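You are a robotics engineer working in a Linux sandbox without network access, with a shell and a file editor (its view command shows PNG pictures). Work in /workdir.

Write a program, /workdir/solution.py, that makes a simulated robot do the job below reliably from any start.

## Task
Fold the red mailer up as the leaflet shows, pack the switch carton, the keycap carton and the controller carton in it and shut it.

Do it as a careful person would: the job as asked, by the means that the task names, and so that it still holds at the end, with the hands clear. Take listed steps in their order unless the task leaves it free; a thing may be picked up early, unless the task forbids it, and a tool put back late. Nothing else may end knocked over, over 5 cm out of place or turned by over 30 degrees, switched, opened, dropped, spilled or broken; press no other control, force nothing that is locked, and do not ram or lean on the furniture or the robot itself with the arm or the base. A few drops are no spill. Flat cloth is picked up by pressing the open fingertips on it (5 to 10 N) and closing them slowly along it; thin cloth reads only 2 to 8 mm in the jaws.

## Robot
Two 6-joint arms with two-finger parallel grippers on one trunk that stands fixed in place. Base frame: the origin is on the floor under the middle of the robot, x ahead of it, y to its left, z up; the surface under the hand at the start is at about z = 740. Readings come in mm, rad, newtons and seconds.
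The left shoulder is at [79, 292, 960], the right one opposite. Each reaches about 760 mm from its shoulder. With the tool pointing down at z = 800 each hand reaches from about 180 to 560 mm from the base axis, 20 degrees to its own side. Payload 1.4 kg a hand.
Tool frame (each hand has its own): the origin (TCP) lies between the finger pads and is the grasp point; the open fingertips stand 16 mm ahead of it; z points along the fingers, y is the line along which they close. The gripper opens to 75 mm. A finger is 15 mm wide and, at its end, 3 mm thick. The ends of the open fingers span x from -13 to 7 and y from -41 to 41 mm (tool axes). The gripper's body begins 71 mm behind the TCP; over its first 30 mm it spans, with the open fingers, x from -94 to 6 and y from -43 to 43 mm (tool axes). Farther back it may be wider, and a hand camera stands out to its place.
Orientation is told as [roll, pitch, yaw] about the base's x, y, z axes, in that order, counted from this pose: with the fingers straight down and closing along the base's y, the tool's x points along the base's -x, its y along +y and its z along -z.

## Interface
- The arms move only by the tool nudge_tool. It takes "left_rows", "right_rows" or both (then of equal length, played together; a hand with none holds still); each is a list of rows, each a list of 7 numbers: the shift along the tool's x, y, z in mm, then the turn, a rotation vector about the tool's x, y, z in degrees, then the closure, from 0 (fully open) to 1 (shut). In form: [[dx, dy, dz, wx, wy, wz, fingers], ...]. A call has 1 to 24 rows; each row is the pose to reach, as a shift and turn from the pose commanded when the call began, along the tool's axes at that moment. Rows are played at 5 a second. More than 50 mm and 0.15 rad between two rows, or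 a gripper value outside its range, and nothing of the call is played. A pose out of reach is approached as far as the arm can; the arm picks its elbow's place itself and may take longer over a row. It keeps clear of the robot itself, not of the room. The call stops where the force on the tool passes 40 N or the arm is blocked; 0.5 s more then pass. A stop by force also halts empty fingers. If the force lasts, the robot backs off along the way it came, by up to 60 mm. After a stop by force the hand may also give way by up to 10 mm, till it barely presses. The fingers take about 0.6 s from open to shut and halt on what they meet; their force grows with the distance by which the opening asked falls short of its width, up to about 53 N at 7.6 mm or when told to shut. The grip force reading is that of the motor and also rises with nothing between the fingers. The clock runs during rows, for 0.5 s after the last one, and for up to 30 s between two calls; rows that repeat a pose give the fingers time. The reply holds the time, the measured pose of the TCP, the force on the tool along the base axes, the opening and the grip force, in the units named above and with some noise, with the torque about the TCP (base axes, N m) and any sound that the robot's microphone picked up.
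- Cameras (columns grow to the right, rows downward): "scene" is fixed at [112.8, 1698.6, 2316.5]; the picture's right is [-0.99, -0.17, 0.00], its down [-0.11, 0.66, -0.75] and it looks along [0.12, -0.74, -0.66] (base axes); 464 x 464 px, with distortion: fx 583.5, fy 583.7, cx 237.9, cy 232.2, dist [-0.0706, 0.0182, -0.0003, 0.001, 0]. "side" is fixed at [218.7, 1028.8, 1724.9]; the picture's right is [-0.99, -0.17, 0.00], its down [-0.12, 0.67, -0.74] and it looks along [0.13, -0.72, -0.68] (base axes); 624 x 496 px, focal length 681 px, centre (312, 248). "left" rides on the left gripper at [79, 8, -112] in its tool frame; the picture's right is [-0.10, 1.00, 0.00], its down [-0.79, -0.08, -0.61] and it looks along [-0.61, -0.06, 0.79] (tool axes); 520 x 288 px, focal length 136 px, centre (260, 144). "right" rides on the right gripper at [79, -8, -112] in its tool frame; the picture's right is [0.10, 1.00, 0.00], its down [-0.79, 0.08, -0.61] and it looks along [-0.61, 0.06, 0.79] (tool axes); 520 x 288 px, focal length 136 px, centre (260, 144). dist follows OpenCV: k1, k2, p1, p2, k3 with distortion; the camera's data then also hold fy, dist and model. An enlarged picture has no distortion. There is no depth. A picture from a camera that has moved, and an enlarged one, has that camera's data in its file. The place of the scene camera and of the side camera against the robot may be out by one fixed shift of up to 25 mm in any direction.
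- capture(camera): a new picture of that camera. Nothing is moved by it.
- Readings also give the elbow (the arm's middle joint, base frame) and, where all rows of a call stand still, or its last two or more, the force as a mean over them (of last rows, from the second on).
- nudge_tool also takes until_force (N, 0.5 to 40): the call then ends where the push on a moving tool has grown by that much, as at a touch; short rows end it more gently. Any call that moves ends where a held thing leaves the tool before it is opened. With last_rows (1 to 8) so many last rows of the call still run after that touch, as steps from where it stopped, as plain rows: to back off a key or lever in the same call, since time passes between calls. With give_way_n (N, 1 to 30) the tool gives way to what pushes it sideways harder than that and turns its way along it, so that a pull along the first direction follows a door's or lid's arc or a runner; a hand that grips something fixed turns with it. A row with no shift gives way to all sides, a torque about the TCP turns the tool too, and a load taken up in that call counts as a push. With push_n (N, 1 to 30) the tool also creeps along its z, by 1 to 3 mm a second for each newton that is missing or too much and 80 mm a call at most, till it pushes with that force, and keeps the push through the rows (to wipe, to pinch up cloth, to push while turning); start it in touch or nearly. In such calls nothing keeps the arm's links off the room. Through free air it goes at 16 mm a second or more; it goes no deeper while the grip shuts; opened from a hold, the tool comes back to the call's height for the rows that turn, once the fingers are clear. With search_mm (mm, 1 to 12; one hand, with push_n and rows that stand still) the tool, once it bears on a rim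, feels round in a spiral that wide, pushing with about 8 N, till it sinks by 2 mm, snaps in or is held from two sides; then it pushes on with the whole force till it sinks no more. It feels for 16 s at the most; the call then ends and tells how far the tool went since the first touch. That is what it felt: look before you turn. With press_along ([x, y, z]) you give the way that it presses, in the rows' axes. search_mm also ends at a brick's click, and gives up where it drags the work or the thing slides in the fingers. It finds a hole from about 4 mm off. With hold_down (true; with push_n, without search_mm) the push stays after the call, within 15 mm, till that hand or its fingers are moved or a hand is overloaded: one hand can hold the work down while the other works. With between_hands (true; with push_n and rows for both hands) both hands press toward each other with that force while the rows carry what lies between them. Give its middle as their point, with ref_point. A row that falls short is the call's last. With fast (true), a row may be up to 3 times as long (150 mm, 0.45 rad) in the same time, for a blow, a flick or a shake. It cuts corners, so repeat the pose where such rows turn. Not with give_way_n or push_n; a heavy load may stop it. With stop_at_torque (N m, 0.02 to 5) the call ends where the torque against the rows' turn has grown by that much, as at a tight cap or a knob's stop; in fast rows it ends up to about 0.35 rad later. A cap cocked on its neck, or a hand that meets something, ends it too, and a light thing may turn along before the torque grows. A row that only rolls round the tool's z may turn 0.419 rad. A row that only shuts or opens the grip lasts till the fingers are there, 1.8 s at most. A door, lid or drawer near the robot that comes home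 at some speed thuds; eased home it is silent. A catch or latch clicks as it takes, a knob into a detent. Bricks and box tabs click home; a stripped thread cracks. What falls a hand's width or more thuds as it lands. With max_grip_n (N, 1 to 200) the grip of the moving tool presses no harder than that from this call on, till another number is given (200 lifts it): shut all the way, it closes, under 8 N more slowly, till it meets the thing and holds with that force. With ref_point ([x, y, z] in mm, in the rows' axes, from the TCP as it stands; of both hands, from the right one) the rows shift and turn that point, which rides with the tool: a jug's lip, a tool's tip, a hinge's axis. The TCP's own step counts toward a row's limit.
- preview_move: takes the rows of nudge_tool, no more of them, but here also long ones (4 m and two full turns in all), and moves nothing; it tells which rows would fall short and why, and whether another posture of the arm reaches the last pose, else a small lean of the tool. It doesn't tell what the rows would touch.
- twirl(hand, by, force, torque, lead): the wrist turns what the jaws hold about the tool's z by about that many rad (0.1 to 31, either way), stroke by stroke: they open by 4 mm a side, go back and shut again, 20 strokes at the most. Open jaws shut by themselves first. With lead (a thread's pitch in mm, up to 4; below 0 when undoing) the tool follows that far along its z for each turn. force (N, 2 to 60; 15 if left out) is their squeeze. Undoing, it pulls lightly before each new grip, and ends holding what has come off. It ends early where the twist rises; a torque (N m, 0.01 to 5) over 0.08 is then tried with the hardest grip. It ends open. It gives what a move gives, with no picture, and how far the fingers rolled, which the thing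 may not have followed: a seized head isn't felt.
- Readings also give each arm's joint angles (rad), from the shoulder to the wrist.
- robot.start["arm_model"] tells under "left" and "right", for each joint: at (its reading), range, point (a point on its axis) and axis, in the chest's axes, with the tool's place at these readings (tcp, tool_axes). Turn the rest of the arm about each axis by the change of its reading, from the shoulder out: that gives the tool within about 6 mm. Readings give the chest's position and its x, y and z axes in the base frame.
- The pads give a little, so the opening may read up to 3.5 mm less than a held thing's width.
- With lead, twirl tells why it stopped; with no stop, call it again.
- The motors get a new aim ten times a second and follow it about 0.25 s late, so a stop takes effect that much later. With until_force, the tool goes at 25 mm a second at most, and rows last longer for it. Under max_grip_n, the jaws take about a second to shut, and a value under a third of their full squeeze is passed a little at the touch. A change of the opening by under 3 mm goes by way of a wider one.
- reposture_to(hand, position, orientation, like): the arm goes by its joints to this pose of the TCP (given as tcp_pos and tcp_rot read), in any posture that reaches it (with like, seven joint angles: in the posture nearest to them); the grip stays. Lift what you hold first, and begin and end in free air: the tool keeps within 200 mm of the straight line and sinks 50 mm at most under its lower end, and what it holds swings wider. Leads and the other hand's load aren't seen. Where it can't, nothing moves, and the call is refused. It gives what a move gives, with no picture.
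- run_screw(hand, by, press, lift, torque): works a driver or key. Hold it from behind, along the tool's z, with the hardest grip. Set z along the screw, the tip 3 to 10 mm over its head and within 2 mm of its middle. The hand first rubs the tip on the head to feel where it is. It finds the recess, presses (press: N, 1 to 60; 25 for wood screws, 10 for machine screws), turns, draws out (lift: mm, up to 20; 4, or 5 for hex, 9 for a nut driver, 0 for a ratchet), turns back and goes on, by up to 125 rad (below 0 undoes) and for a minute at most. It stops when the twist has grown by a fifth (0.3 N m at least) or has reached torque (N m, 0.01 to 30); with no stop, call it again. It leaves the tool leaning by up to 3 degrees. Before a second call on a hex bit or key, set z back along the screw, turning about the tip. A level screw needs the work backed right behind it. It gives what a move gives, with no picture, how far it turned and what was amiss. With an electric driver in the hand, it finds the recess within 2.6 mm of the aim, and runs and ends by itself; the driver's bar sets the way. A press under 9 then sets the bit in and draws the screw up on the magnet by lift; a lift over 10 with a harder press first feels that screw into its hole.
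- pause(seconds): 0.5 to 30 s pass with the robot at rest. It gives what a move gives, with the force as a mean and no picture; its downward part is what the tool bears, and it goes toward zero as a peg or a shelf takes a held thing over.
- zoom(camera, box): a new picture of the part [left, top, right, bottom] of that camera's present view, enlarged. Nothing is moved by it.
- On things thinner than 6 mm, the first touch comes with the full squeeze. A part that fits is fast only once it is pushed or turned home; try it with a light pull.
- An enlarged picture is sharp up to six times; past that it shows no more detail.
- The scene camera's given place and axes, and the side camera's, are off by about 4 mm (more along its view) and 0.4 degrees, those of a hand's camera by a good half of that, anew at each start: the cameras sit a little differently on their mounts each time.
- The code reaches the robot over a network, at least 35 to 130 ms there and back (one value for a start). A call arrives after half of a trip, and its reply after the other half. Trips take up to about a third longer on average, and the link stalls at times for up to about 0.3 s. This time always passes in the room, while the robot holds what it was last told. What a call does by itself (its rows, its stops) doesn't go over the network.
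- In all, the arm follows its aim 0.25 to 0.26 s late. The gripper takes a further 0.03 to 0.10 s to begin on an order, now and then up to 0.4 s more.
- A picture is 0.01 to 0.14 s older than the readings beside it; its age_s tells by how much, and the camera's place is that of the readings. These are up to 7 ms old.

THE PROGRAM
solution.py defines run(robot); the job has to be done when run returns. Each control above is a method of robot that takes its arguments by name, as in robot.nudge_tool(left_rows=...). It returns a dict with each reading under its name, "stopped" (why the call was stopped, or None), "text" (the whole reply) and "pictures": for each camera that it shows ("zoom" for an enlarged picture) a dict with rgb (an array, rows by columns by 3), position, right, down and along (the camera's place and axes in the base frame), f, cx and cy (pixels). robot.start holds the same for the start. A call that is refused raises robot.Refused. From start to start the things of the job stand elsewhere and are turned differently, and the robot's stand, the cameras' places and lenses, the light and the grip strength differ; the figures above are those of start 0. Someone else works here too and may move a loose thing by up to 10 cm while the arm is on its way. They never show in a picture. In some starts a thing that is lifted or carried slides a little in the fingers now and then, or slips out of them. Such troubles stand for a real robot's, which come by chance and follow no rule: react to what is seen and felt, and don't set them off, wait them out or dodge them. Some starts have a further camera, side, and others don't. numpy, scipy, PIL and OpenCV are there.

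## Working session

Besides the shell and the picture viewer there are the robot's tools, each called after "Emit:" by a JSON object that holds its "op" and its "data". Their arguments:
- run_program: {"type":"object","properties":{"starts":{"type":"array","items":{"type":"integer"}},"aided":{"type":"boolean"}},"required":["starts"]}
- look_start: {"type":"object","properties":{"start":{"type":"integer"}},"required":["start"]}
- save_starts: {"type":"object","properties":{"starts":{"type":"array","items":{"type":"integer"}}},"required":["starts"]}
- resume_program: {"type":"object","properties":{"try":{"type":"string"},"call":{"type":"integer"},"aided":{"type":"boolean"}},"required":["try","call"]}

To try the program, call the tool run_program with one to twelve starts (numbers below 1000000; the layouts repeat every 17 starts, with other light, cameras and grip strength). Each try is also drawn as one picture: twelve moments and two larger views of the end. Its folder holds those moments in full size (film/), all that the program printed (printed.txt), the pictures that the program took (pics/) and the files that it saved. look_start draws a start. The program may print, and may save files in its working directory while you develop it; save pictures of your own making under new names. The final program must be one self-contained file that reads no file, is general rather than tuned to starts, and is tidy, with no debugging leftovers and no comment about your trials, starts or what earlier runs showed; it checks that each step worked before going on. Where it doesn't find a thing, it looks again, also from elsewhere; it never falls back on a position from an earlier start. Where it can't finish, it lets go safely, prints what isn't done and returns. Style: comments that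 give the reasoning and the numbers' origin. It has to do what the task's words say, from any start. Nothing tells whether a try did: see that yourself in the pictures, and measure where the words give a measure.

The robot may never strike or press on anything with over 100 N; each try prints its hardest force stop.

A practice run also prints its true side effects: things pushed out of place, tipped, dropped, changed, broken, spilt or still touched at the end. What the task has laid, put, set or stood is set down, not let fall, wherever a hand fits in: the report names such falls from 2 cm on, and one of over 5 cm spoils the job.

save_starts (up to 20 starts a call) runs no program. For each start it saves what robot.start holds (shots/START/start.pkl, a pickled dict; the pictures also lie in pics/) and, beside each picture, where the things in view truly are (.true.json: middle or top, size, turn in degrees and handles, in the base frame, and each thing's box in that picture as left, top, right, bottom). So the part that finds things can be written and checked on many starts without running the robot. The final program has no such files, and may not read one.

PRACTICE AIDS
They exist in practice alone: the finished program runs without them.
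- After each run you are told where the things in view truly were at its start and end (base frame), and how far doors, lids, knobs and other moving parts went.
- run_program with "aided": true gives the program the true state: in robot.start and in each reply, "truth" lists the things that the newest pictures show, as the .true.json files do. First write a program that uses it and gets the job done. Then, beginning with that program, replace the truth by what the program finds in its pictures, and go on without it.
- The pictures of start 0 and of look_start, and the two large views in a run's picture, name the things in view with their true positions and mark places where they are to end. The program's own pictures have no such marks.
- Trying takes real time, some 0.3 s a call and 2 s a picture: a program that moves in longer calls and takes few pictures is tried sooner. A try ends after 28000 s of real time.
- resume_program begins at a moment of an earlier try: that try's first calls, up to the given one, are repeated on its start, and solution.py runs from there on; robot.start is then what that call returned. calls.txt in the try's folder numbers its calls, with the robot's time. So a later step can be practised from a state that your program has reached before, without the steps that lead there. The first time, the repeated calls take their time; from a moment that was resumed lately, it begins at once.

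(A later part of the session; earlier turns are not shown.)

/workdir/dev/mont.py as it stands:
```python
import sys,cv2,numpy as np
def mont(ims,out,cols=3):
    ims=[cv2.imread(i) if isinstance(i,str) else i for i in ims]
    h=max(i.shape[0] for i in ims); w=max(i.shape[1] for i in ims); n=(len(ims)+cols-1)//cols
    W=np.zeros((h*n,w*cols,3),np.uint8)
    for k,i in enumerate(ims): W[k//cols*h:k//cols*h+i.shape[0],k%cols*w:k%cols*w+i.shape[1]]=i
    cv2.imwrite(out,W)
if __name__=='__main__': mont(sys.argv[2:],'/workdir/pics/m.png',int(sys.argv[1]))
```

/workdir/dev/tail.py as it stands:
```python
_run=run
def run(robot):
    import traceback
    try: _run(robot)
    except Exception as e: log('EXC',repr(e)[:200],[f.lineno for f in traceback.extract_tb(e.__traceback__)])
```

```bash
cd /workdir; ls runs/104_start317/pics/*.png | tail -20 | tr '\n' ' '; echo;  ls runs/104_start318/pics/*.png | tail -14 | tr '\n' ' '; echo; sed -n 250,290p runs/104_start317/calls.txt | tr '\n' ';'; cat src/k_main.py src/f_look.py
```

```text
runs/104_start317/pics/261_right.png runs/104_start317/pics/263_left.png runs/104_start317/pics/264_right.png runs/104_start317/pics/268_zoom.png runs/104_start317/pics/278_left.png runs/104_start317/pics/279_right.png runs/104_start317/pics/281_zoom.png runs/104_start317/pics/292_left.png runs/104_start317/pics/293_right.png runs/104_start317/pics/295_zoom.png runs/104_start317/pics/312_left.png runs/104_start317/pics/313_right.png runs/104_start317/pics/322_left.png runs/104_start317/pics/323_right.png runs/104_start317/pics/338_left.png runs/104_start317/pics/339_right.png runs/104_start317/pics/361_left.png runs/104_start317/pics/362_right.png runs/104_start317/pics/364_left.png runs/104_start317/pics/365_right.png 
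runs/104_start318/pics/291_zoom.png runs/104_start318/pics/302_left.png runs/104_start318/pics/303_right.png runs/104_start318/pics/305_zoom.png runs/104_start318/pics/316_left.png runs/104_start318/pics/317_right.png runs/104_start318/pics/326_left.png runs/104_start318/pics/327_right.png runs/104_start318/pics/342_left.png runs/104_start318/pics/343_right.png runs/104_start318/pics/365_left.png runs/104_start318/pics/366_right.png runs/104_start318/pics/368_left.png runs/104_start318/pics/369_right.png 
250 498.5 s nudge_tool;251 500.1 s nudge_tool;252 500.2 s capture;253 500.3 s capture;254 503.9 s nudge_tool;255 504.0 s zoom;256 505.6 s nudge_tool;257 508.8 s nudge_tool;258 509.6 s nudge_tool;259 511.6 s nudge_tool;260 514.1 s nudge_tool;261 515.5 s nudge_tool;262 516.9 s nudge_tool;263 518.3 s nudge_tool;264 519.7 s nudge_tool;265 520.9 s nudge_tool;266 522.4 s nudge_tool;267 523.1 s reposture_to;268 526.0 s nudge_tool;269 526.8 s reposture_to;270 527.8 s nudge_tool;271 527.9 s capture;272 528.0 s capture;273 533.4 s nudge_tool;274 536.3 s nudge_tool;275 540.6 s nudge_tool;276 543.3 s nudge_tool;277 545.1 s nudge_tool;278 546.8 s nudge_tool;279 552.1 s nudge_tool;280 552.2 s capture;281 552.3 s capture;282 558.1 s nudge_tool;283 560.9 s nudge_tool;284 564.9 s nudge_tool;285 566.7 s nudge_tool;286 567.7 s nudge_tool;287 569.2 s nudge_tool;288 570.4 s nudge_tool;289 574.9 s nudge_tool;290 577.3 s nudge_tool;# ---------------------------------------------------------------------------------------- the job

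# `done` tells from the last look whether the step is needed; `ranges` bounds the creases that it moves;
# `place` is where the mailer has to lie for it.
Step = namedtuple('Step', 'title done act ranges place', defaults=(None,))
TRIES = 4
WORKPLACE = on_table(425, 0, -90)       # both hands reach all round the tray here


def recover(rig):
    if rig.carrying:
        put_back(rig)
    withdraw(rig)


def carry_out(rig, step, tries=TRIES):
    """Repeat a step till its result is seen."""
    for _ in range(tries):
        if step.done():
            return
        if step.place is not None and not near(rig.box, step.place, 16, 6):
            carry_out(rig, Step('bring the mailer to its place', lambda: near(rig.box, step.place, 10, 4),
                                partial(shift_mailer, rig, step.place), {}), 14)
        try:
            step.act()
        except Trouble as trouble:
            print(f'While trying to {step.title}: {trouble}')
            recover(rig)
        look(rig, step.ranges)
    if not step.done():
        raise Trouble(f'could not {step.title}')


def plan(rig):
    """The steps in the leaflet's order, each with its test."""
    def past(least, *names):
        return lambda: all(rig.fold.get(name, 0) >= least for name in names)

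    lid = {'back': (0, 96), 'lid': (-8, 16), 'right wing': (0, 24)}
    walls = {'front': (48, 96), 'back': (48, 96), 'lid': (-8, 8)}
    flaps = {'tuck': (0, 96), 'left wing': (0, 96), 'right wing': (0, 96)}
    for name in SIZES:
        yield Step(f'put the {name} carton aside', partial(parked, rig, name), partial(park, rig, name), {})
    # The flat lid reaches far, so the blank lies as near as the table's edge allows: it has lain that near before.
    nearest = apply(rig.box, RIM)[:, 0].min()
    yield Step('lift the back wall', past(55, 'back'), partial(lift_back, rig), lid,
               on_table(np.clip(nearest + 55, 290, 370), -20, -90))
    yield Step('lift the front wall', past(14, 'front'), partial(start_front, rig),
               {**lid, 'front': (0, 40)}, WORKPLACE)
    yield Step('raise the front wall', past(77, 'front'), partial(raise_front, rig),
               {**walls, 'front': (0, 96)}, WORKPLACE)
    yield Step('raise the back wall', past(76, 'back'), partial(raise_back, rig), walls, WORKPLACE)
    for hand in ('right', 'left'):
        ears = f'{hand} front ear', f'{hand} back ear'
        yield Step(f'fold the {hand} ears in', past(74, *ears), partial(fold_ears, rig, hand),
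                   {**walls, **dict.fromkeys(ears, (0, 96))}, WORKPLACE)
    for hand in ('right', 'left'):
        yield Step(f'roll the {hand} side wall', partial(side_done, rig, hand), partial(roll_side, rig, hand),
                   {**walls, **{f'{hand} {name}': (0, 104) for name in ('outer', 'top', 'inner')}}, WORKPLACE)
    for name in BERTHS:
        yield Step(f'pack the {name} carton', partial(in_tray, rig, name), partial(pack, rig, name), {}, WORKPLACE)
    yield Step('fold the tuck', past(40, 'tuck'), partial(fold_tuck, rig), {**flaps, 'lid': (-8, 16)}, WORKPLACE)
    wings = 'left wing', 'right wing'
    yield Step('lead the wings in', lambda: past(78, *wings)() and ajar_of(rig) < 58, partial(lead_wings_in, rig),
               {'lid': (0, 96), **flaps})
    # Outside the walls, tuck and wings would spring back to 60 degrees. A flush lid reads -1.
    inside, closing = past(78, 'tuck', *wings), {'front': (80, 88), 'lid': (0, 96), **flaps}
    yield Step('lead the tuck in', lambda: inside() and ajar_of(rig) < 20, partial(lead_tuck_in, rig), closing)
    yield Step('press the lid home', lambda: inside() and ajar_of(rig) < 2, partial(press_lid, rig), closing)


def get_bearings(rig):
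    for _ in range(TRIES):
        try:
            calibrate(rig)
            survey(rig, SIZES)
            return
        except Trouble as trouble:
            print(f'While looking round: {trouble}')
    raise Trouble('the mailer was not found')


def run(robot):
    rig, steps = Rig(robot), None
    try:
        get_bearings(rig)
        steps = list(plan(rig))
        while steps:
            carry_out(rig, steps[0])
            steps.pop(0)
        print('The mailer is folded, packed and shut.')
    except Trouble as trouble:
        print(f'Stopped: {trouble}. Not done:', '; '.join(step.title for step in steps) if steps else 'the whole job')
        with suppress(Trouble):
            recover(rig)
# ------------------------------------------------------------------------- looking and common moves

# From beside the mailer the fingers hide nothing of it. From there, though, the front wall, its ears
# and the edge of a nearly shut lid stand before other card; from farther back they show against the table.
BESIDE = Way((240, -20, 150), held(10, 15), gap=0)
FARTHER_BACK = Way((200, 90, 80), held(20, 0, 55), gap=0)
FINGER_END = np.array([[x, y, 16.0] for x in (-4, 6) for y in (-2.2, 2.2)])


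def lookout_frame(rig):
    return on_table(np.clip(rig.box[0, 3], 310, 430), np.clip(rig.box[1, 3], -50, 50), -90)


def scan_creases(shots, box, fold, ranges):
    """Try each of the named creases through its range and keep the angle that covers the card best."""
    fold = dict(fold)
    for name, (low, high) in 2 * list(ranges.items()):
        angles = [fold.get(name, 0), *np.arange(low, high + 1, 8.0)]
        scores = np.array([overlap(shots, box, {**fold, name: angle}) for angle in angles])
        if scores.max() > scores[0] + 120:
            fold[name] = angles[scores.argmax()]
    return fold


def fit_mailer(shots, box, fold, ranges):
    """The mailer's pose and angles near the expected ones, or else within 12 cm; and their mismatch."""
    best = np.inf, box, fold
    doubt = {name: 8 if name in ranges else 2.5 for name in PANELS if name in ranges or fold.get(name, 0) > 3}
    for span, turn in ((24, 6), (120, 32)):
        fit = fit_edges(shots, search_box(shots, box, fold, span, turn), fold, doubt)
        for _ in range(2):
            angles = scan_creases(shots, fit.box, fit.fold, ranges)
            if angles == fit.fold:
                break
            fit = fit_edges(shots, search_box(shots, fit.box, angles, 9, 3), angles, doubt)
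        wrong = mismatch(shots, fit.box, fit.fold)
        if wrong < best[0]:
            best = wrong, fit.box, fit.fold
        if wrong < 0.02:
            break
    return best


def shots_from(rig, way, frame):
    rig.mirror(way, way, frame=frame)
    return [rig.shot(hand) for hand in HANDS]


def look(rig, ranges):
    """Stand back and bring the model up to date; `ranges` bounds the creases that may have changed."""
    frame = lookout_frame(rig)
    if 'back' in rig.fold:      # any jolt moves the standing lid
        ranges = {**{name: rig.fold.get(name, 0) + np.array([-16, 16]) for name in ('back', 'lid')}, **ranges}
    rig.shots = shots_from(rig, BESIDE, frame)
    if 'front' in ranges:
        rig.shots += shots_from(rig, FARTHER_BACK, frame)
        rig.mirror(BESIDE, frame=frame)
    wrong, box, fold = fit_mailer(rig.shots, rig.box, rig.fold, ranges)
    if wrong > 0.06:
        # Look again from above and let every crease that has been worked take any angle.
        rig.shots += shots_from(rig, shifted(BESIDE, (-20, -30, 60)), frame)
        rig.mirror(BESIDE, frame=frame)
        every = {**dict.fromkeys(rig.fold, (0, 104)), **ranges}
        second = fit_mailer(rig.shots, box, fold, every)
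        if second[0] < 0.6 * wrong:
            (wrong, box, fold), ranges = second, every
    if wrong > 0.15:
        raise Trouble('the mailer does not look as expected')
    rig.box = box
    rig.fold.update({name: fold[name] for name in ranges})


def withdraw(rig):
    """After a mishap: let go and back out along the fingers. The hand that pinches thin card
    goes last, so that the mailer does not come along with the other one."""
    for hand in sorted(HANDS, key=rig.width, reverse=True):
        gap = min(rig.width(hand) + 30, FULL_GAP) if rig.width(hand) > 1.5 else 0
        here = Row(rig.arm[hand].true_pose(), np.zeros(6), gap)
        for rows in ([here] * 4, [here._replace(pose=here.pose @ pose([0, 0, -80]))]):
            with suppress(Trouble):     # the swing below starts from wherever the hand has got to
                rig.move(hand, *rows, max_grip_n=200)
    for hand in HANDS:
        rig.swing(hand, BESIDE._replace(gap=None), lookout_frame(rig))
        rig.resync(hand)


def on_panel(fold, name, point):
    return apply(panel_poses(fold)[name], point)


def sole(turn):
    """The lowest corner of the shut fingers."""
    return FINGER_END[(FINGER_END @ turn[2]).argmin()]


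def land(place, turn, force, top=25):
    """Set the fingers down gently and press."""
    return ([Way(np.add(place, (0, 0, z)), turn, part=sole(turn), gap=0) for z in (top, 13, 7, 3.5)]
            + [Way(place, turn, (0, 0, -newtons), sole(turn)) for newtons in (min(force, 2), force)])


def pin(place, turn, force):
    """Come in from the side, over the walls, and hold the card down on the table."""
    over = [Way(np.add(place, shift), turn, gap=0) for shift in ((25, -10, 105), (8, -4, 45))]
    return over + land(place, turn, force)


def unpin(place, turn):
    away = [Way(np.add(place, shift), turn) for shift in ((0, 0, 8), (8, -4, 45), (25, -10, 105))]
    return [Way(place, turn, (0, 0, -2), sole(turn)), *away]


def sliding(place, turn, direction, press):
    """A fingertip that takes something along. It holds (0.75) only a little better than the table (0.5)."""
    return Way(place, turn, press * (0.52 * unit(direction + 1e-6) - [0, 0, 1]), sole(turn))


def drag(rig, goal):
    """Slide the mailer toward a pose, by 40 degrees at most, under two fingertips."""
    start, press = rig.box, 8
    askew = wrapped(yaw_of(start) + 90)
    goal = blend(start, goal, 1 / max(1, np.ceil(abs(askew) / 40)))
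    down, along, up = {}, {}, {}
    for hand in HANDS:
        mirrored = np.array([SIDE[hand], 1, 1])
        if abs(askew) > 50:
            # 95 mm from its middle the flat blank is whole all round; midway the hands stand side by side.
            spot = rz(np.copysign(20, askew) - askew) @ (mirrored * (95, 0, CARD))
        else:
            spot = mirrored * (180, 0, CARD)
        path = np.array([mirrored * apply(inv(AHEAD) @ blend(start, goal, s), spot) for s in np.linspace(0, 1, 9)])
        # Near the robot the wrist leans away from it, for the camera's sake; far from it, toward it.
        turn = held(15, np.interp(path[:, 1].min(), [230, 330, 420], [-16, 0, 12]))
        down[hand] = [Way(path[0] + [20, 0, 60], turn), *land(path[0], turn, press)]
        along[hand] = [sliding(b, turn, b - a, press) for a, b in zip(path, path[1:])]
        up[hand] = [Way(path[-1] + [0, 0, z], turn) for z in (0, 30)]
    rig.move_both(down, AHEAD)
    rig.box = goal
    rig.move_both(along, AHEAD, in_step=True)
    rig.move_both(up, AHEAD)
```

```bash
cd /workdir; A=runs/104_start317/pics; B=runs/104_start318/pics; python3 dev/mont.py 3 $A/292_left.png $A/293_right.png $A/295_zoom.png $A/312_left.png $A/313_right.png $A/323_right.png $B/316_left.png $B/317_right.png $B/327_right.png; cat src/d_see.py; cat runs/104_start317/printed.txt
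```

```text
# ------------------------------------------------------------------------------ seeing the mailer

class Shot:
    """A picture, the pose of its camera, and which of its pixels show the red card."""

    def __init__(self, picture, camera):
        self.lens = {key: picture[key] for key in ('f', 'fy', 'cx', 'cy', 'dist') if key in picture}
        self.rgb, self.camera = picture['rgb'].astype('f4'), camera
        self.size = np.array(self.rgb.shape[1::-1])
        R, G, B = cv2.GaussianBlur(self.rgb, (0, 0), 0.6).transpose(2, 0, 1)
        # Ratios of colours hold in any light. The black fingers are neither card nor background:
        # they may hide either, and background has to be brighter than the card's green to count.
        self.card = (R - G > 0.38 * R) & (R - G > 10) & (B > 0.6 * G) & (B < 1.6 * G + 5)
        self.background = (R - G < 0.25 * R) & (G > 1.15 * (np.median(G[self.card]) if self.card.any() else 40))
        self.vote = self.card.astype('f4') - self.background

    def pixel(self, X):
        """Where points in the camera's frame lie in the picture."""
        x, y = np.moveaxis(X[..., :2] / np.maximum(X[..., 2:], 1e-3), -1, 0)
        lens = self.lens
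        if 'dist' in lens:
            k1, k2, p1, p2, k3 = lens['dist']
            r = np.minimum(x * x + y * y, 6)
            x, y = x * k + 2 * p1 * x * y + p2 * (r + 2 * x * x), y * k + p1 * (r + 2 * y * y) + 2 * p2 * x * y
        return np.stack([x * lens['f'] + lens['cx'], y * lens.get('fy', lens['f']) + lens['cy']], -1) - 0.5

    def at(self, image, points):
        """An image's values at a two-dimensional array of points in the base frame."""
        return sample(image, self.pixel(apply(inv(self.camera), points)))


def sample(image, xy):
    """An image's values between its pixels; 0 outside of it."""
    return cv2.remap(image.astype('f4'), np.clip(xy, -9, 9999).astype('f4'), None, cv2.INTER_LINEAR)


def seen_faces(view, fold):
    """The panels' poses in a camera, each moved to the face of the card that the camera sees."""
    poses = [view @ T for T in panel_poses(fold).values()]
    return [T @ pose([0, 0, CARD * (-T[:3, 2] @ T[:3, 3] > CARD / 2)]) for T in poses]


def silhouette(shot, faces):
    mask = np.zeros(shot.card.shape, 'u1')
    X = place_rim(faces, RIM)
    xy = np.round(shot.pixel(X).clip(-9999, 9999) * 16).astype('i4')
    for index in np.unique(RIM_PANEL[X[:, 2] > 10]):
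        cv2.fillPoly(mask, [xy[(RIM_PANEL == index) & (X[:, 2] > 10)]], 1, shift=4)
    return cv2.morphologyEx(mask, cv2.MORPH_CLOSE, np.ones((3, 3), 'u1'))


def overlap(shots, box, fold):
    """Card pixels that the model covers less the background pixels that it covers."""
    return sum(shot.vote[silhouette(shot, seen_faces(inv(shot.camera) @ box, fold)) > 0].sum() for shot in shots)


def mismatch(shots, box, fold):
    """The share of the mailer's picture that the model gets wrong by more than a pixel or two."""
    wrong = area = 0
    for shot in shots:
        mask = silhouette(shot, seen_faces(inv(shot.camera) @ box, fold))
        # Cut edges, deep shade, print on the lid and cartons in the tray are gaps in the red, and no mismatch.
        margin = np.ones((5, 5), 'u1')
        bridged = cv2.morphologyEx(shot.card | mask & ~shot.background, cv2.MORPH_CLOSE, margin)
        outlines = cv2.findContours(bridged, cv2.RETR_EXTERNAL, cv2.CHAIN_APPROX_SIMPLE)[0]
        filled = cv2.drawContours(np.zeros_like(mask), outlines, -1, 1, -1)
        patches = cv2.connectedComponents(filled)[1]
        card = np.isin(patches, patches[(mask & filled) > 0])
        wrong += (card & ~cv2.dilate(mask, margin).astype(bool)).sum()
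        wrong += (shot.background & ~card & cv2.erode(mask, margin).astype(bool)).sum()
        area += (card & (mask > 0) & (shot.vote != 0)).sum()
    return (wrong + 50) / (area + 50)


def search_box(shots, box, fold, span, turn):
    """The pose within a span (mm) and a turn of `box` that puts most of the model's points on card."""
    points = place_rim(panel_poses(fold).values(), RIM - np.resize([3, 12, 22], (len(RIM), 1)) * RIM_OUT)[::5]
    x, y, yaw = *box[:2, 3], yaw_of(box)
    step, swing = min(20, span / 3), min(8, turn / 2)
    for _ in range(3):
        shifts = np.array([(x + dx, y + dy, TABLE) for dx, dy in product(np.arange(-span, span + 0.1, step), repeat=2)])
        yaws = yaw + np.arange(-turn, turn + 0.1, swing)
        votes = [cv2.GaussianBlur(shot.vote, (0, 0), 0.5 + step / 6) for shot in shots]
        scores = np.array([sum(shot.at(vote, shifts[:, None] + points @ rz(angle).T).sum(1)
                               for shot, vote in zip(shots, votes)) for angle in yaws])
        best_yaw, best_shift = np.unravel_index(scores.argmax(), scores.shape)
        x, y, yaw = *shifts[best_shift, :2], yaws[best_yaw]
        span, turn, step, swing = step, swing, step / 3, swing / 3
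    return on_table(x, y, yaw)


def edge_offsets(shot, view, fold, reach):
    """The model's outline points: their numbers, places in the camera, picture normals, and how many
    pixels farther out the edge of the card is seen."""
    faces = seen_faces(view, fold)
    X = place_rim(faces, RIM)
    xy = shot.pixel(X)
    along = shot.pixel(place_rim(faces, RIM + np.cross(RIM_OUT, [0, 0, 1]))) - xy
    outward = shot.pixel(place_rim(faces, RIM + RIM_OUT)) - xy
    normal = along[:, ::-1] * [1, -1] / (np.linalg.norm(along, axis=1)[:, None] + 1e-9)
    normal *= np.sign((normal * outward).sum(1))[:, None]
    # Only such points count as have the model on one side of them and nothing of it on the other.
    across = xy[:, None] + np.array([-4, -2, 2, 3.5, 5, 7])[:, None] * normal[:, None]
    inside = sample(silhouette(shot, faces), across) > 0.5
    used = np.flatnonzero((X[:, 2] > 20) & (xy > 3).all(1) & (xy < shot.size - 4).all(1)
                          & inside[:, :2].all(1) & ~inside[:, 2:].any(1))
    if not len(used):
        return used, X[used], normal[used], np.zeros(0)
    # Along each normal, in half pixels: the steepest fall of redness with card before it and
    # background behind it, nearer ones preferred.
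    offsets = np.arange(-reach - 6, reach + 8.1, 0.5)
    line = xy[used, None] + offsets[:, None] * normal[used, None]
    red = sample(shot.rgb[..., 0] - shot.rgb[..., 1], line)
    card, background = sample(shot.card, line) > 0.5, sample(shot.background, line) > 0.5
    k = np.arange(12, len(offsets) - 16)
    fall = red[:, k - 2] + red[:, k - 1] - red[:, k + 1] - red[:, k + 2]
    is_edge = card[:, k - 5] & ~card[:, k + 5] & (background[:, k + 8] | background[:, k + 15])
    score = fall * is_edge * (1 - 0.5 * np.abs(offsets[k]) / reach)
    around = np.clip(score.argmax(1)[:, None] + np.arange(-3, 4), 0, len(k) - 1)
    fall = np.take_along_axis(fall, around, 1)
    weight = np.maximum(fall - 0.3 * fall[:, 3:4], 0)
    found = (weight * offsets[k][around]).sum(1) / (weight.sum(1) + 1e-9)
    good = score.max(1) > 5
    return used[good], X[used[good]], normal[used[good]], found[good]


Fit = namedtuple('Fit', 'box fold cameras points scatter covariance')


def fit_edges(shots, box, fold, doubt, box_doubt=(50, 0.5), camera_doubt=(0.7, 0.003), reaches=(10, 6, 4, 3, 2, 2)):
    """Fit the model's outline to the card's edges. `doubt` names creases and how far each may be
    off; the other two tell that (mm, rad) for the mailer's pose and for the cameras."""
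    fold, cameras = {**dict.fromkeys(doubt, 0.0), **fold}, [shot.camera for shot in shots]
    own = 3 + len(doubt)
    spread = np.r_[box_doubt[0], box_doubt, np.radians(list(doubt.values())),
                   np.tile(np.repeat(camera_doubt, 3), len(shots))]
    total = np.zeros(len(spread))
    for reach in reaches:
        poses, slopes, offsets = panel_poses(fold), [], []
        for i, (shot, camera) in enumerate(zip(shots, cameras)):
            view = inv(camera) @ box
            used, X, normal, found = edge_offsets(shot, view, fold, reach)
            per_mm = shot.lens['f'] * np.c_[normal / X[:, 2:], -(normal * X[:, :2]).sum(1) / X[:, 2] ** 2]
            J = np.zeros((len(used), len(spread)))
            J[:, :2] = per_mm @ view[:3, :2]
            J[:, 2] = (np.cross(view[:3, 2], X - view[:3, 3]) * per_mm).sum(1)
            for j, name in enumerate(doubt):
                (point, axis), T = crease(name), view @ poses[name]
                swept = np.cross(T[:3, :3] @ axis, X - apply(T, point))
                J[:, 3 + j] = (swept * per_mm).sum(1) * RIM_MOVED_BY[name][used]
            J[:, own + 6 * i:own + 6 * i + 6] = -np.c_[per_mm, np.cross(X, per_mm)]
            slopes.append(J)
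            offsets.append(found)
        J, found = np.vstack(slopes), np.concatenate(offsets)
        if len(found) < 20:
            return Fit(box, fold, cameras, 0, np.inf, np.diag(spread ** 2))
        step = np.zeros(len(spread))
        for tolerance in (reach, reach / 2, reach / 4, max(0.3, reach / 6)):      # false edges lose weight
            weight = 4 / reach ** 2 / (1 + ((found - J @ step) / tolerance) ** 2)
            covariance = np.linalg.inv(J.T @ (J * weight[:, None]) + np.diag(spread ** -2))
            step = covariance @ (J.T @ (weight * found) - total / spread ** 2)
        total += step
        box = box @ pose([*step[:2], 0], rotation([0, 0, step[2]]))
        fold.update({name: fold[name] + np.degrees(turn) for name, turn in zip(doubt, step[3:])})
        cameras = [camera @ twist(step[own + 6 * i:own + 6 * i + 6]) for i, camera in enumerate(cameras)]
    left = np.abs(found - J @ step)
    return Fit(box, fold, cameras, int((left < 1).sum()), np.median(left), covariance)


While trying to pack the controller carton: stopped in row 10 (right hand): the held thing left the tool; the commanded pose is now the measured one
While putting the controller carton back: the controller carton slipped out
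The mailer is folded, packed and shut.
```

View /workdir/pics/m.png

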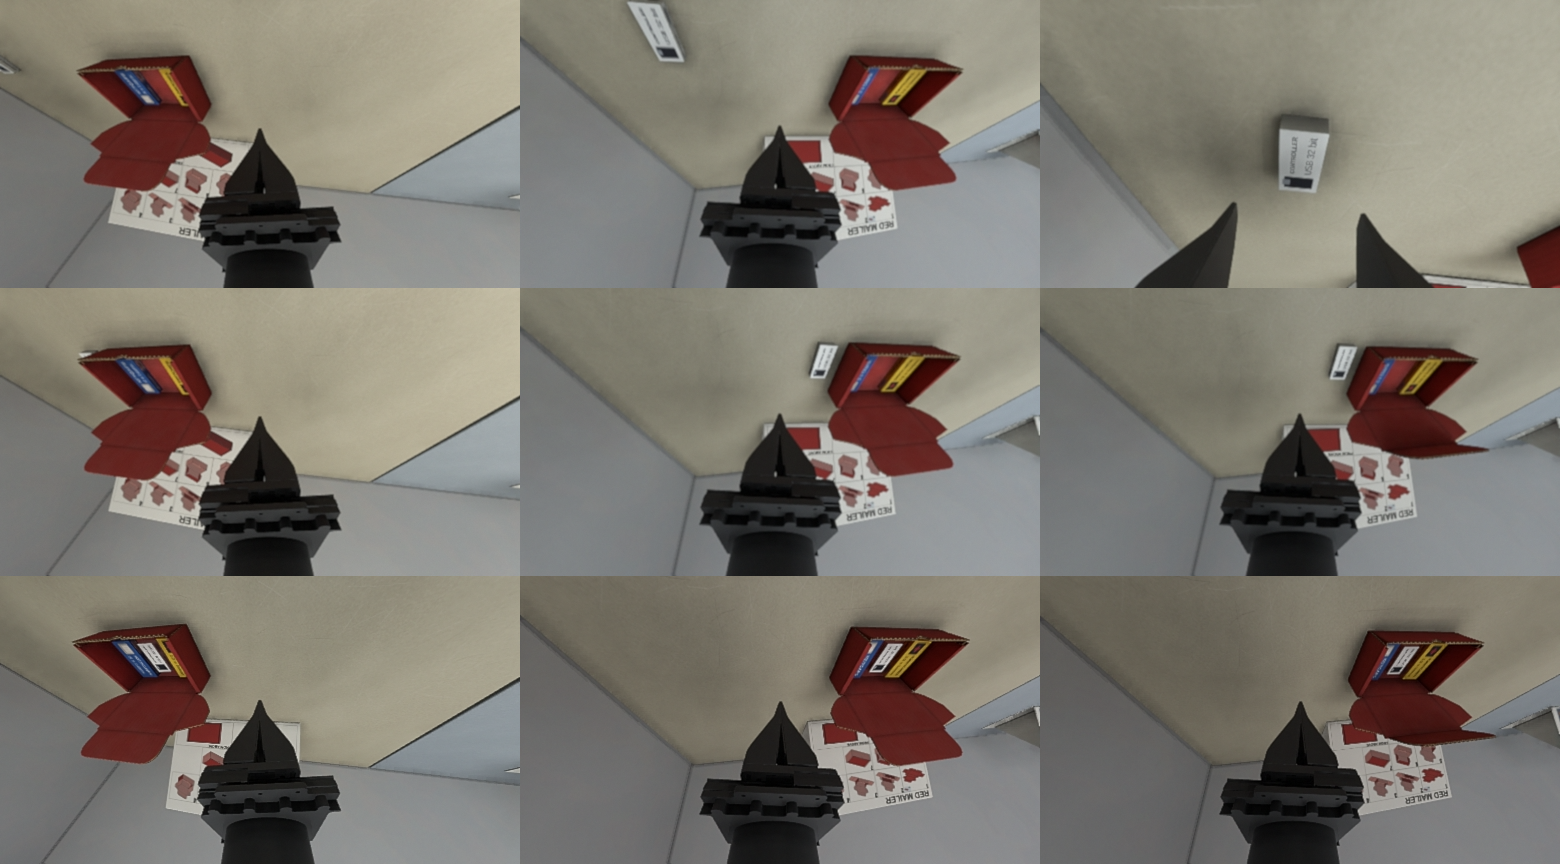

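```bash
cd /workdir; cat tools/hooks.py tools/trace.py tools/tail.py tools/full.py tools/x9.py; ls tools; ls runs/102_start197 | tr '\n' ' '; cat runs/104_start317/pics/312_left.json
```

```text
# ======================================================================== development hooks
import base64, pickle, traceback, time, functools
DEV = dict(calls=0, truth={}, fresh=[], record=True, depth=0)
def log(*a):
    with open('log.txt','a') as f: print(*[np.round(x,1).tolist() if isinstance(x,np.ndarray) else (round(float(x),2) if isinstance(x,float) else x) for x in a],file=f)
def rec(**k):
    with open('rec.pkl','ab') as f: pickle.dump(k,f)
LONG={'front wall':'front','back wall':'back','tuck flap':'tuck'}
for _w in HANDS:
    for _a,_b in(('outer wall','outer'),('wall top','top'),('inner wall','inner'),('front ear','front ear'),('back ear','back ear'),('lid wing','wing')): LONG[_w+' '+_a]=_w+' '+_b
def short(n): return n if ' ' not in n else ''.join(w[0] for w in n.split())
def true_fold(): return {LONG.get(k,k):e['now'] for k,e in DEV['truth'].items() if 'now' in e}
def angles(fresh=True):
    m=DEV['truth'].get('red mailer')
    if m is None: return ''
    return ' '.join('%s=%.0f'%(short(LONG.get(k,k)),e['now']) for k,e in sorted(DEV['truth'].items()) if 'now' in e and abs(e['now'])>.5 and (k in DEV['fresh'] or not fresh))+' | %d %d y%d t%s'%(*m['centre'][:2],m['yaw'],m.get('tilt'))
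_read=Rig.read
def read(s,r):
    for e in r.get('truth',[]): DEV['truth'][e['name'].replace('red mailer ','')]=e
    if 'truth' in r: DEV['fresh']=[e['name'].replace('red mailer ','') for e in r['truth']]
    return _read(s,r)
Rig.read=read
_call=Rig.call
def call(s,control,**k):
    DEV['calls']+=1; r=_call(s,control,**k)
    if control not in('capture','zoom'):
        DEV['moved']=DEV['calls']
        extra=[l for l in r['text'].split('\n') if l and not l.startswith(('left_','right_','chest','t:','stops so far')) and 'joints allow' not in l]
        if r['stopped'] or extra: log('  !! call',DEV['calls'],r['stopped'],extra)
        if control=='nudge_tool': rec(kind='move',call=DEV['calls'],r={k:v for k,v in r.items() if k not in('pictures','text')},true={h:a.true_pose() for h,a in s.arm.items()},box=s.box)
    else: DEV['pic']=r['pictures'][k['camera'] if control=='capture' else 'zoom']
    return r
Rig.call=call
_shot=Rig.shot
def shot(s,hand,box=None):
    o=_shot(s,hand,box)
    if DEV['record']: rec(kind='shot',call=DEV['calls'],hand=hand,pic=dict(DEV['pic']),camera=o.camera,q=s.arm[hand].q,box=s.box,fold=dict(s.fold),truth=dict(DEV['truth']),fresh=DEV['fresh'],tag=DEV.get('tag'),cartons=dict(s.cartons))
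    return o
Rig.shot=shot
def save(rig,name):
    st={k:v for k,v in rig.__dict__.items() if k not in('robot','reply','shots')}
    st['arm']={h:{k:(v.__dict__ if k=='chain' else v) for k,v in a.__dict__.items()} for h,a in rig.arm.items()}
    pickle.dump((st,{k:DEV[k] for k in('calls','truth','fixed','step') if k in DEV}),open('st_%s.pkl'%name,'wb')); log('   = st',name,'call',DEV.get('moved'))
def restore(robot):
    L=[pickle.loads(base64.b64decode(s)) for s in STATE.split()]
    st,d=min(L,key=lambda s:sum(np.abs(s[0]['arm'][h]['q']-np.array(robot.start[h+'_joint angles'])[JOINTS]).sum() for h in HANDS)) if len(L)>1 else L[0]; DEV.update(d)
    for h,d in st['arm'].items():
        a=Arm.__new__(Arm); a.__dict__.update(d); a.chain=Chain.__new__(Chain); a.chain.__dict__.update(d['chain']); st['arm'][h]=a
    rig=Rig.__new__(Rig); rig.__dict__.update(st); rig.robot=robot; rig.shots=[]; DEV['calls']-=DEV.get('back',2); rig.__dict__.setdefault('doubted',[]); rig.__dict__.setdefault('brought',set(SIZES)-set(rig.cartons)); rig.__dict__.setdefault('pressed',{h for h in HANDS if side_stands(rig,h)}); rig.read(robot.start); return rig
_init=Rig.__init__
def init(s,robot):
    DEV['fixed']={c:{**p,'rgb':np.zeros(p['rgb'].shape[:2]+(0,))} for c,p in robot.start['pictures'].items() if c not in HANDS}; _init(s,robot)
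Rig.__init__=init
def peek(rig,p=(0,0,40),half=170):
    cam='side' if 'side' in DEV['fixed'] else 'scene'; pic=DEV['fixed'][cam]; X=apply(inv(camera_pose(pic))@rig.box,p)
    x,y=X[:2]/X[2]*pic['f']+[pic['cx'],pic['cy']]; w=half/X[2]*pic['f']; H,W=pic['rgb'].shape[:2]
    rig.call('zoom',camera=cam,box=[float(b) for b in(max(0,x-w),max(0,y-w),min(W,x+w),min(H,y+w))])
def loc(rig,h): return apply(inv(rig.box),rig.arm[h].tip())*[SIDE[h],1,1]
def st(rig,h,*a): log('   ',*a,h[0],loc(rig,h),'off',-rig.lag(h),'w',rig.width(h),angles())
def overlay(shot,box,fold):
    im=np.ascontiguousarray(shot.rgb[...,::-1].astype('u1')); im=cv2.resize(im,None,fx=2,fy=2,interpolation=cv2.INTER_CUBIC)
    for T,p in zip(seen_faces(inv(shot.camera)@box,fold),PANELS.values()):
        X=apply(T,p.outline)
        if X[:,2].min()>10: cv2.polylines(im,[np.round((shot.pixel(X)*2+.5)*16).astype('i4')],True,(0,255,0),1,cv2.LINE_AA,4)
    return im
def traced(name,after=None):
    f=globals()[name]
    @functools.wraps(f)
    def g(rig,*a,**k):
        t=rig.reply['t']; c=DEV['calls']; old=DEV.get('tag'); DEV['tag']=name; txt=' '.join(str(x) for x in a if isinstance(x,(str,int,float)))
        try: r=f(rig,*a,**k)
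        except Trouble as e: log('XX',name,txt,'call',DEV['calls'],repr(e)[:150]); raise
        finally: DEV['tag']=old
        extra=after(rig,r,*a) if after else ''
        log('%s %s c%d t%.0f'%(name,txt,DEV['calls'],rig.reply['t']),extra or ''); return r
    globals()[name]=g
def true_box():
    m=DEV['truth'].get('red mailer'); return None if m is None else on_table(*m['centre'][:2],m['yaw'])
def box_err(rig):
    B=true_box(); return '' if B is None else 'err %.0f %.0f %.1f'%(*(rig.box-B)[:2,3],wrapped(yaw_of(rig.box)-yaw_of(B)))
_solve=solve_errors
def solve_errors(rig,views):
    o=_solve(rig,views)
    if o[2].max()>4: log('  solve',len(views),o[2])
    return o
_centre=centre_camera
def centre_camera(rig,hand):
    o=_centre(rig,hand)
    if not o: log('  centre failed',hand)
    return o
_blank=view_blank
def view_blank(rig,hand):
    o=_blank(rig,hand)
    if o is None: log('  no blank',hand,DEV['calls'])
    return o
_fit=fit_mailer
def fit_mailer(*a):
    o=_fit(*a); DEV.setdefault('wrong',[]).append(round(float(o[0]),3)); return o
def looked(rig,r,ranges):
    T=true_fold(); w=DEV.pop('wrong',None); fresh={LONG.get(k,k) for k in DEV['fresh']}
    s=' '.join('%s=%.0f%s'%(short(k),rig.fold.get(k,0),'/%.0f%s'%(T[k],'' if k in fresh else '?') if k in T else '') for k in PANELS if k in ranges and (abs(rig.fold.get(k,0))>3 or abs(T.get(k,0))>3) or abs(rig.fold.get(k,0)-T.get(k,rig.fold.get(k,0)))>7)
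    return '%s @%.0f %.0f %.0f %s | %s'%(w,*rig.box[:2,3],yaw_of(rig.box),box_err(rig),s)
def carton_err(rig,name):
    e=DEV['truth'].get(name+' carton')
    if e is None or name not in rig.cartons: return ''
    c=rig.cartons[name]; return '%s %.0f %.0f (%.0f %.0f %.0f)'%(name[0],*c[:2,3],*(c[:2,3]-e['centre'][:2]),(yaw_of(c)+90-e['yaw']+90)%180-90)
def packed_at(rig,name):
    e=DEV['truth'].get(name+' carton'); B=true_box()
    return '' if e is None else '%s uvz %s yaw %.0f tilt %s'%(name,apply(inv(B),e['centre']).round(),wrapped(2*(e['yaw']-yaw_of(B)-90))/2,e.get('tilt'))
traced('calibrate',lambda rig,r:box_err(rig))
traced('look',looked)
traced('survey',lambda rig,r,names:' '.join(carton_err(rig,n) for n in names))
traced('pick',lambda rig,r,name,*a:'p%d g%d w%.1f %s'%(r.pitch,r.gap,rig.width(r.hand),carton_err(rig,name)))
for _n in('park','shift_mailer','slide_nearer','lift_back','start_front','raise_front','raise_back','fold_ears','fold_tuck','lead_wings_in','lead_tuck_in','press_lid','withdraw','put_back','pack'): traced(_n)
traced('roll_side',lambda rig,r,h:'click' if rig.clicked else '')
_in_tray=in_tray
def in_tray(rig,name):
    o=_in_tray(rig,name)
    if o or name not in rig.cartons: log('  in_tray',o,packed_at(rig,name))
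    return o
_carry=carry_out
def carry_out(rig,step,*a):
    c=DEV['calls']; _carry(rig,step,*a)
    if not a:
        DEV['step']=DEV.get('step',0)+1
        if DEV['calls']>c: save(rig,str(DEV['step']))
        if DEV['step']==DEV.get('until'): raise SystemError('until')
def go_on(rig,first):
    DEV['step']=first; _list=list(plan(rig))
    for step in _list[first:]: carry_out(rig,step)

_run=run
def run(robot):
    t0=time.time()
    try: _run(robot)
    except Exception as e: log('EXC',repr(e)[:200],[(f.name,f.lineno) for f in traceback.extract_tb(e.__traceback__)])
    log('real time',time.time()-t0,'cpu',time.process_time())

def run(robot):
    rig=restore(robot); go_on(rig,DEV['step'])
cv.py
dry.py
e1.py
e2.py
e3.py
e4.py
e5.py
e6.py
e_tmp.py
ed.py
full.py
fv.py
hooks.py
lg.sh
lidv.py
looks.py
mk.sh
mv.py
o1.py
off.py
rl.sh
t1.py
t10.py
t11.py
t12.py
t13.py
t14.py
t15.py
t16.py
t17.py
t18.py
t19.py
t2.py
t20.py
t21.py
t3.py
t4.py
t5.py
t6.py
t7.py
t8.py
t9.py
tail.py
trace.py
v1.py
v2.py
v3.py
x1.py
x2.py
x3.py
x4.py
x5.py
x6.py
x7.py
x8.py
x9.py
calls.txt film film.png log.txt pics printed.txt rec.pkl solution.py st_1.pkl st_10.pkl st_11.pkl st_12.pkl st_13.pkl st_14.pkl st_15.pkl st_16.pkl st_17.pkl st_2.pkl st_3.pkl st_4.pkl st_5.pkl st_6.pkl st_7.pkl st_8.pkl st_9.pkl {"position": [306.4, 274.0, 988.5], "right": [0.1284, 0.9827, -0.1339], "down": [0.5884, 0.0332, 0.8079], "along": [0.7983, -0.1826, -0.5739], "f": 135.7, "cx": 260.0, "cy": 144.0, "age_s": 0.041}
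```

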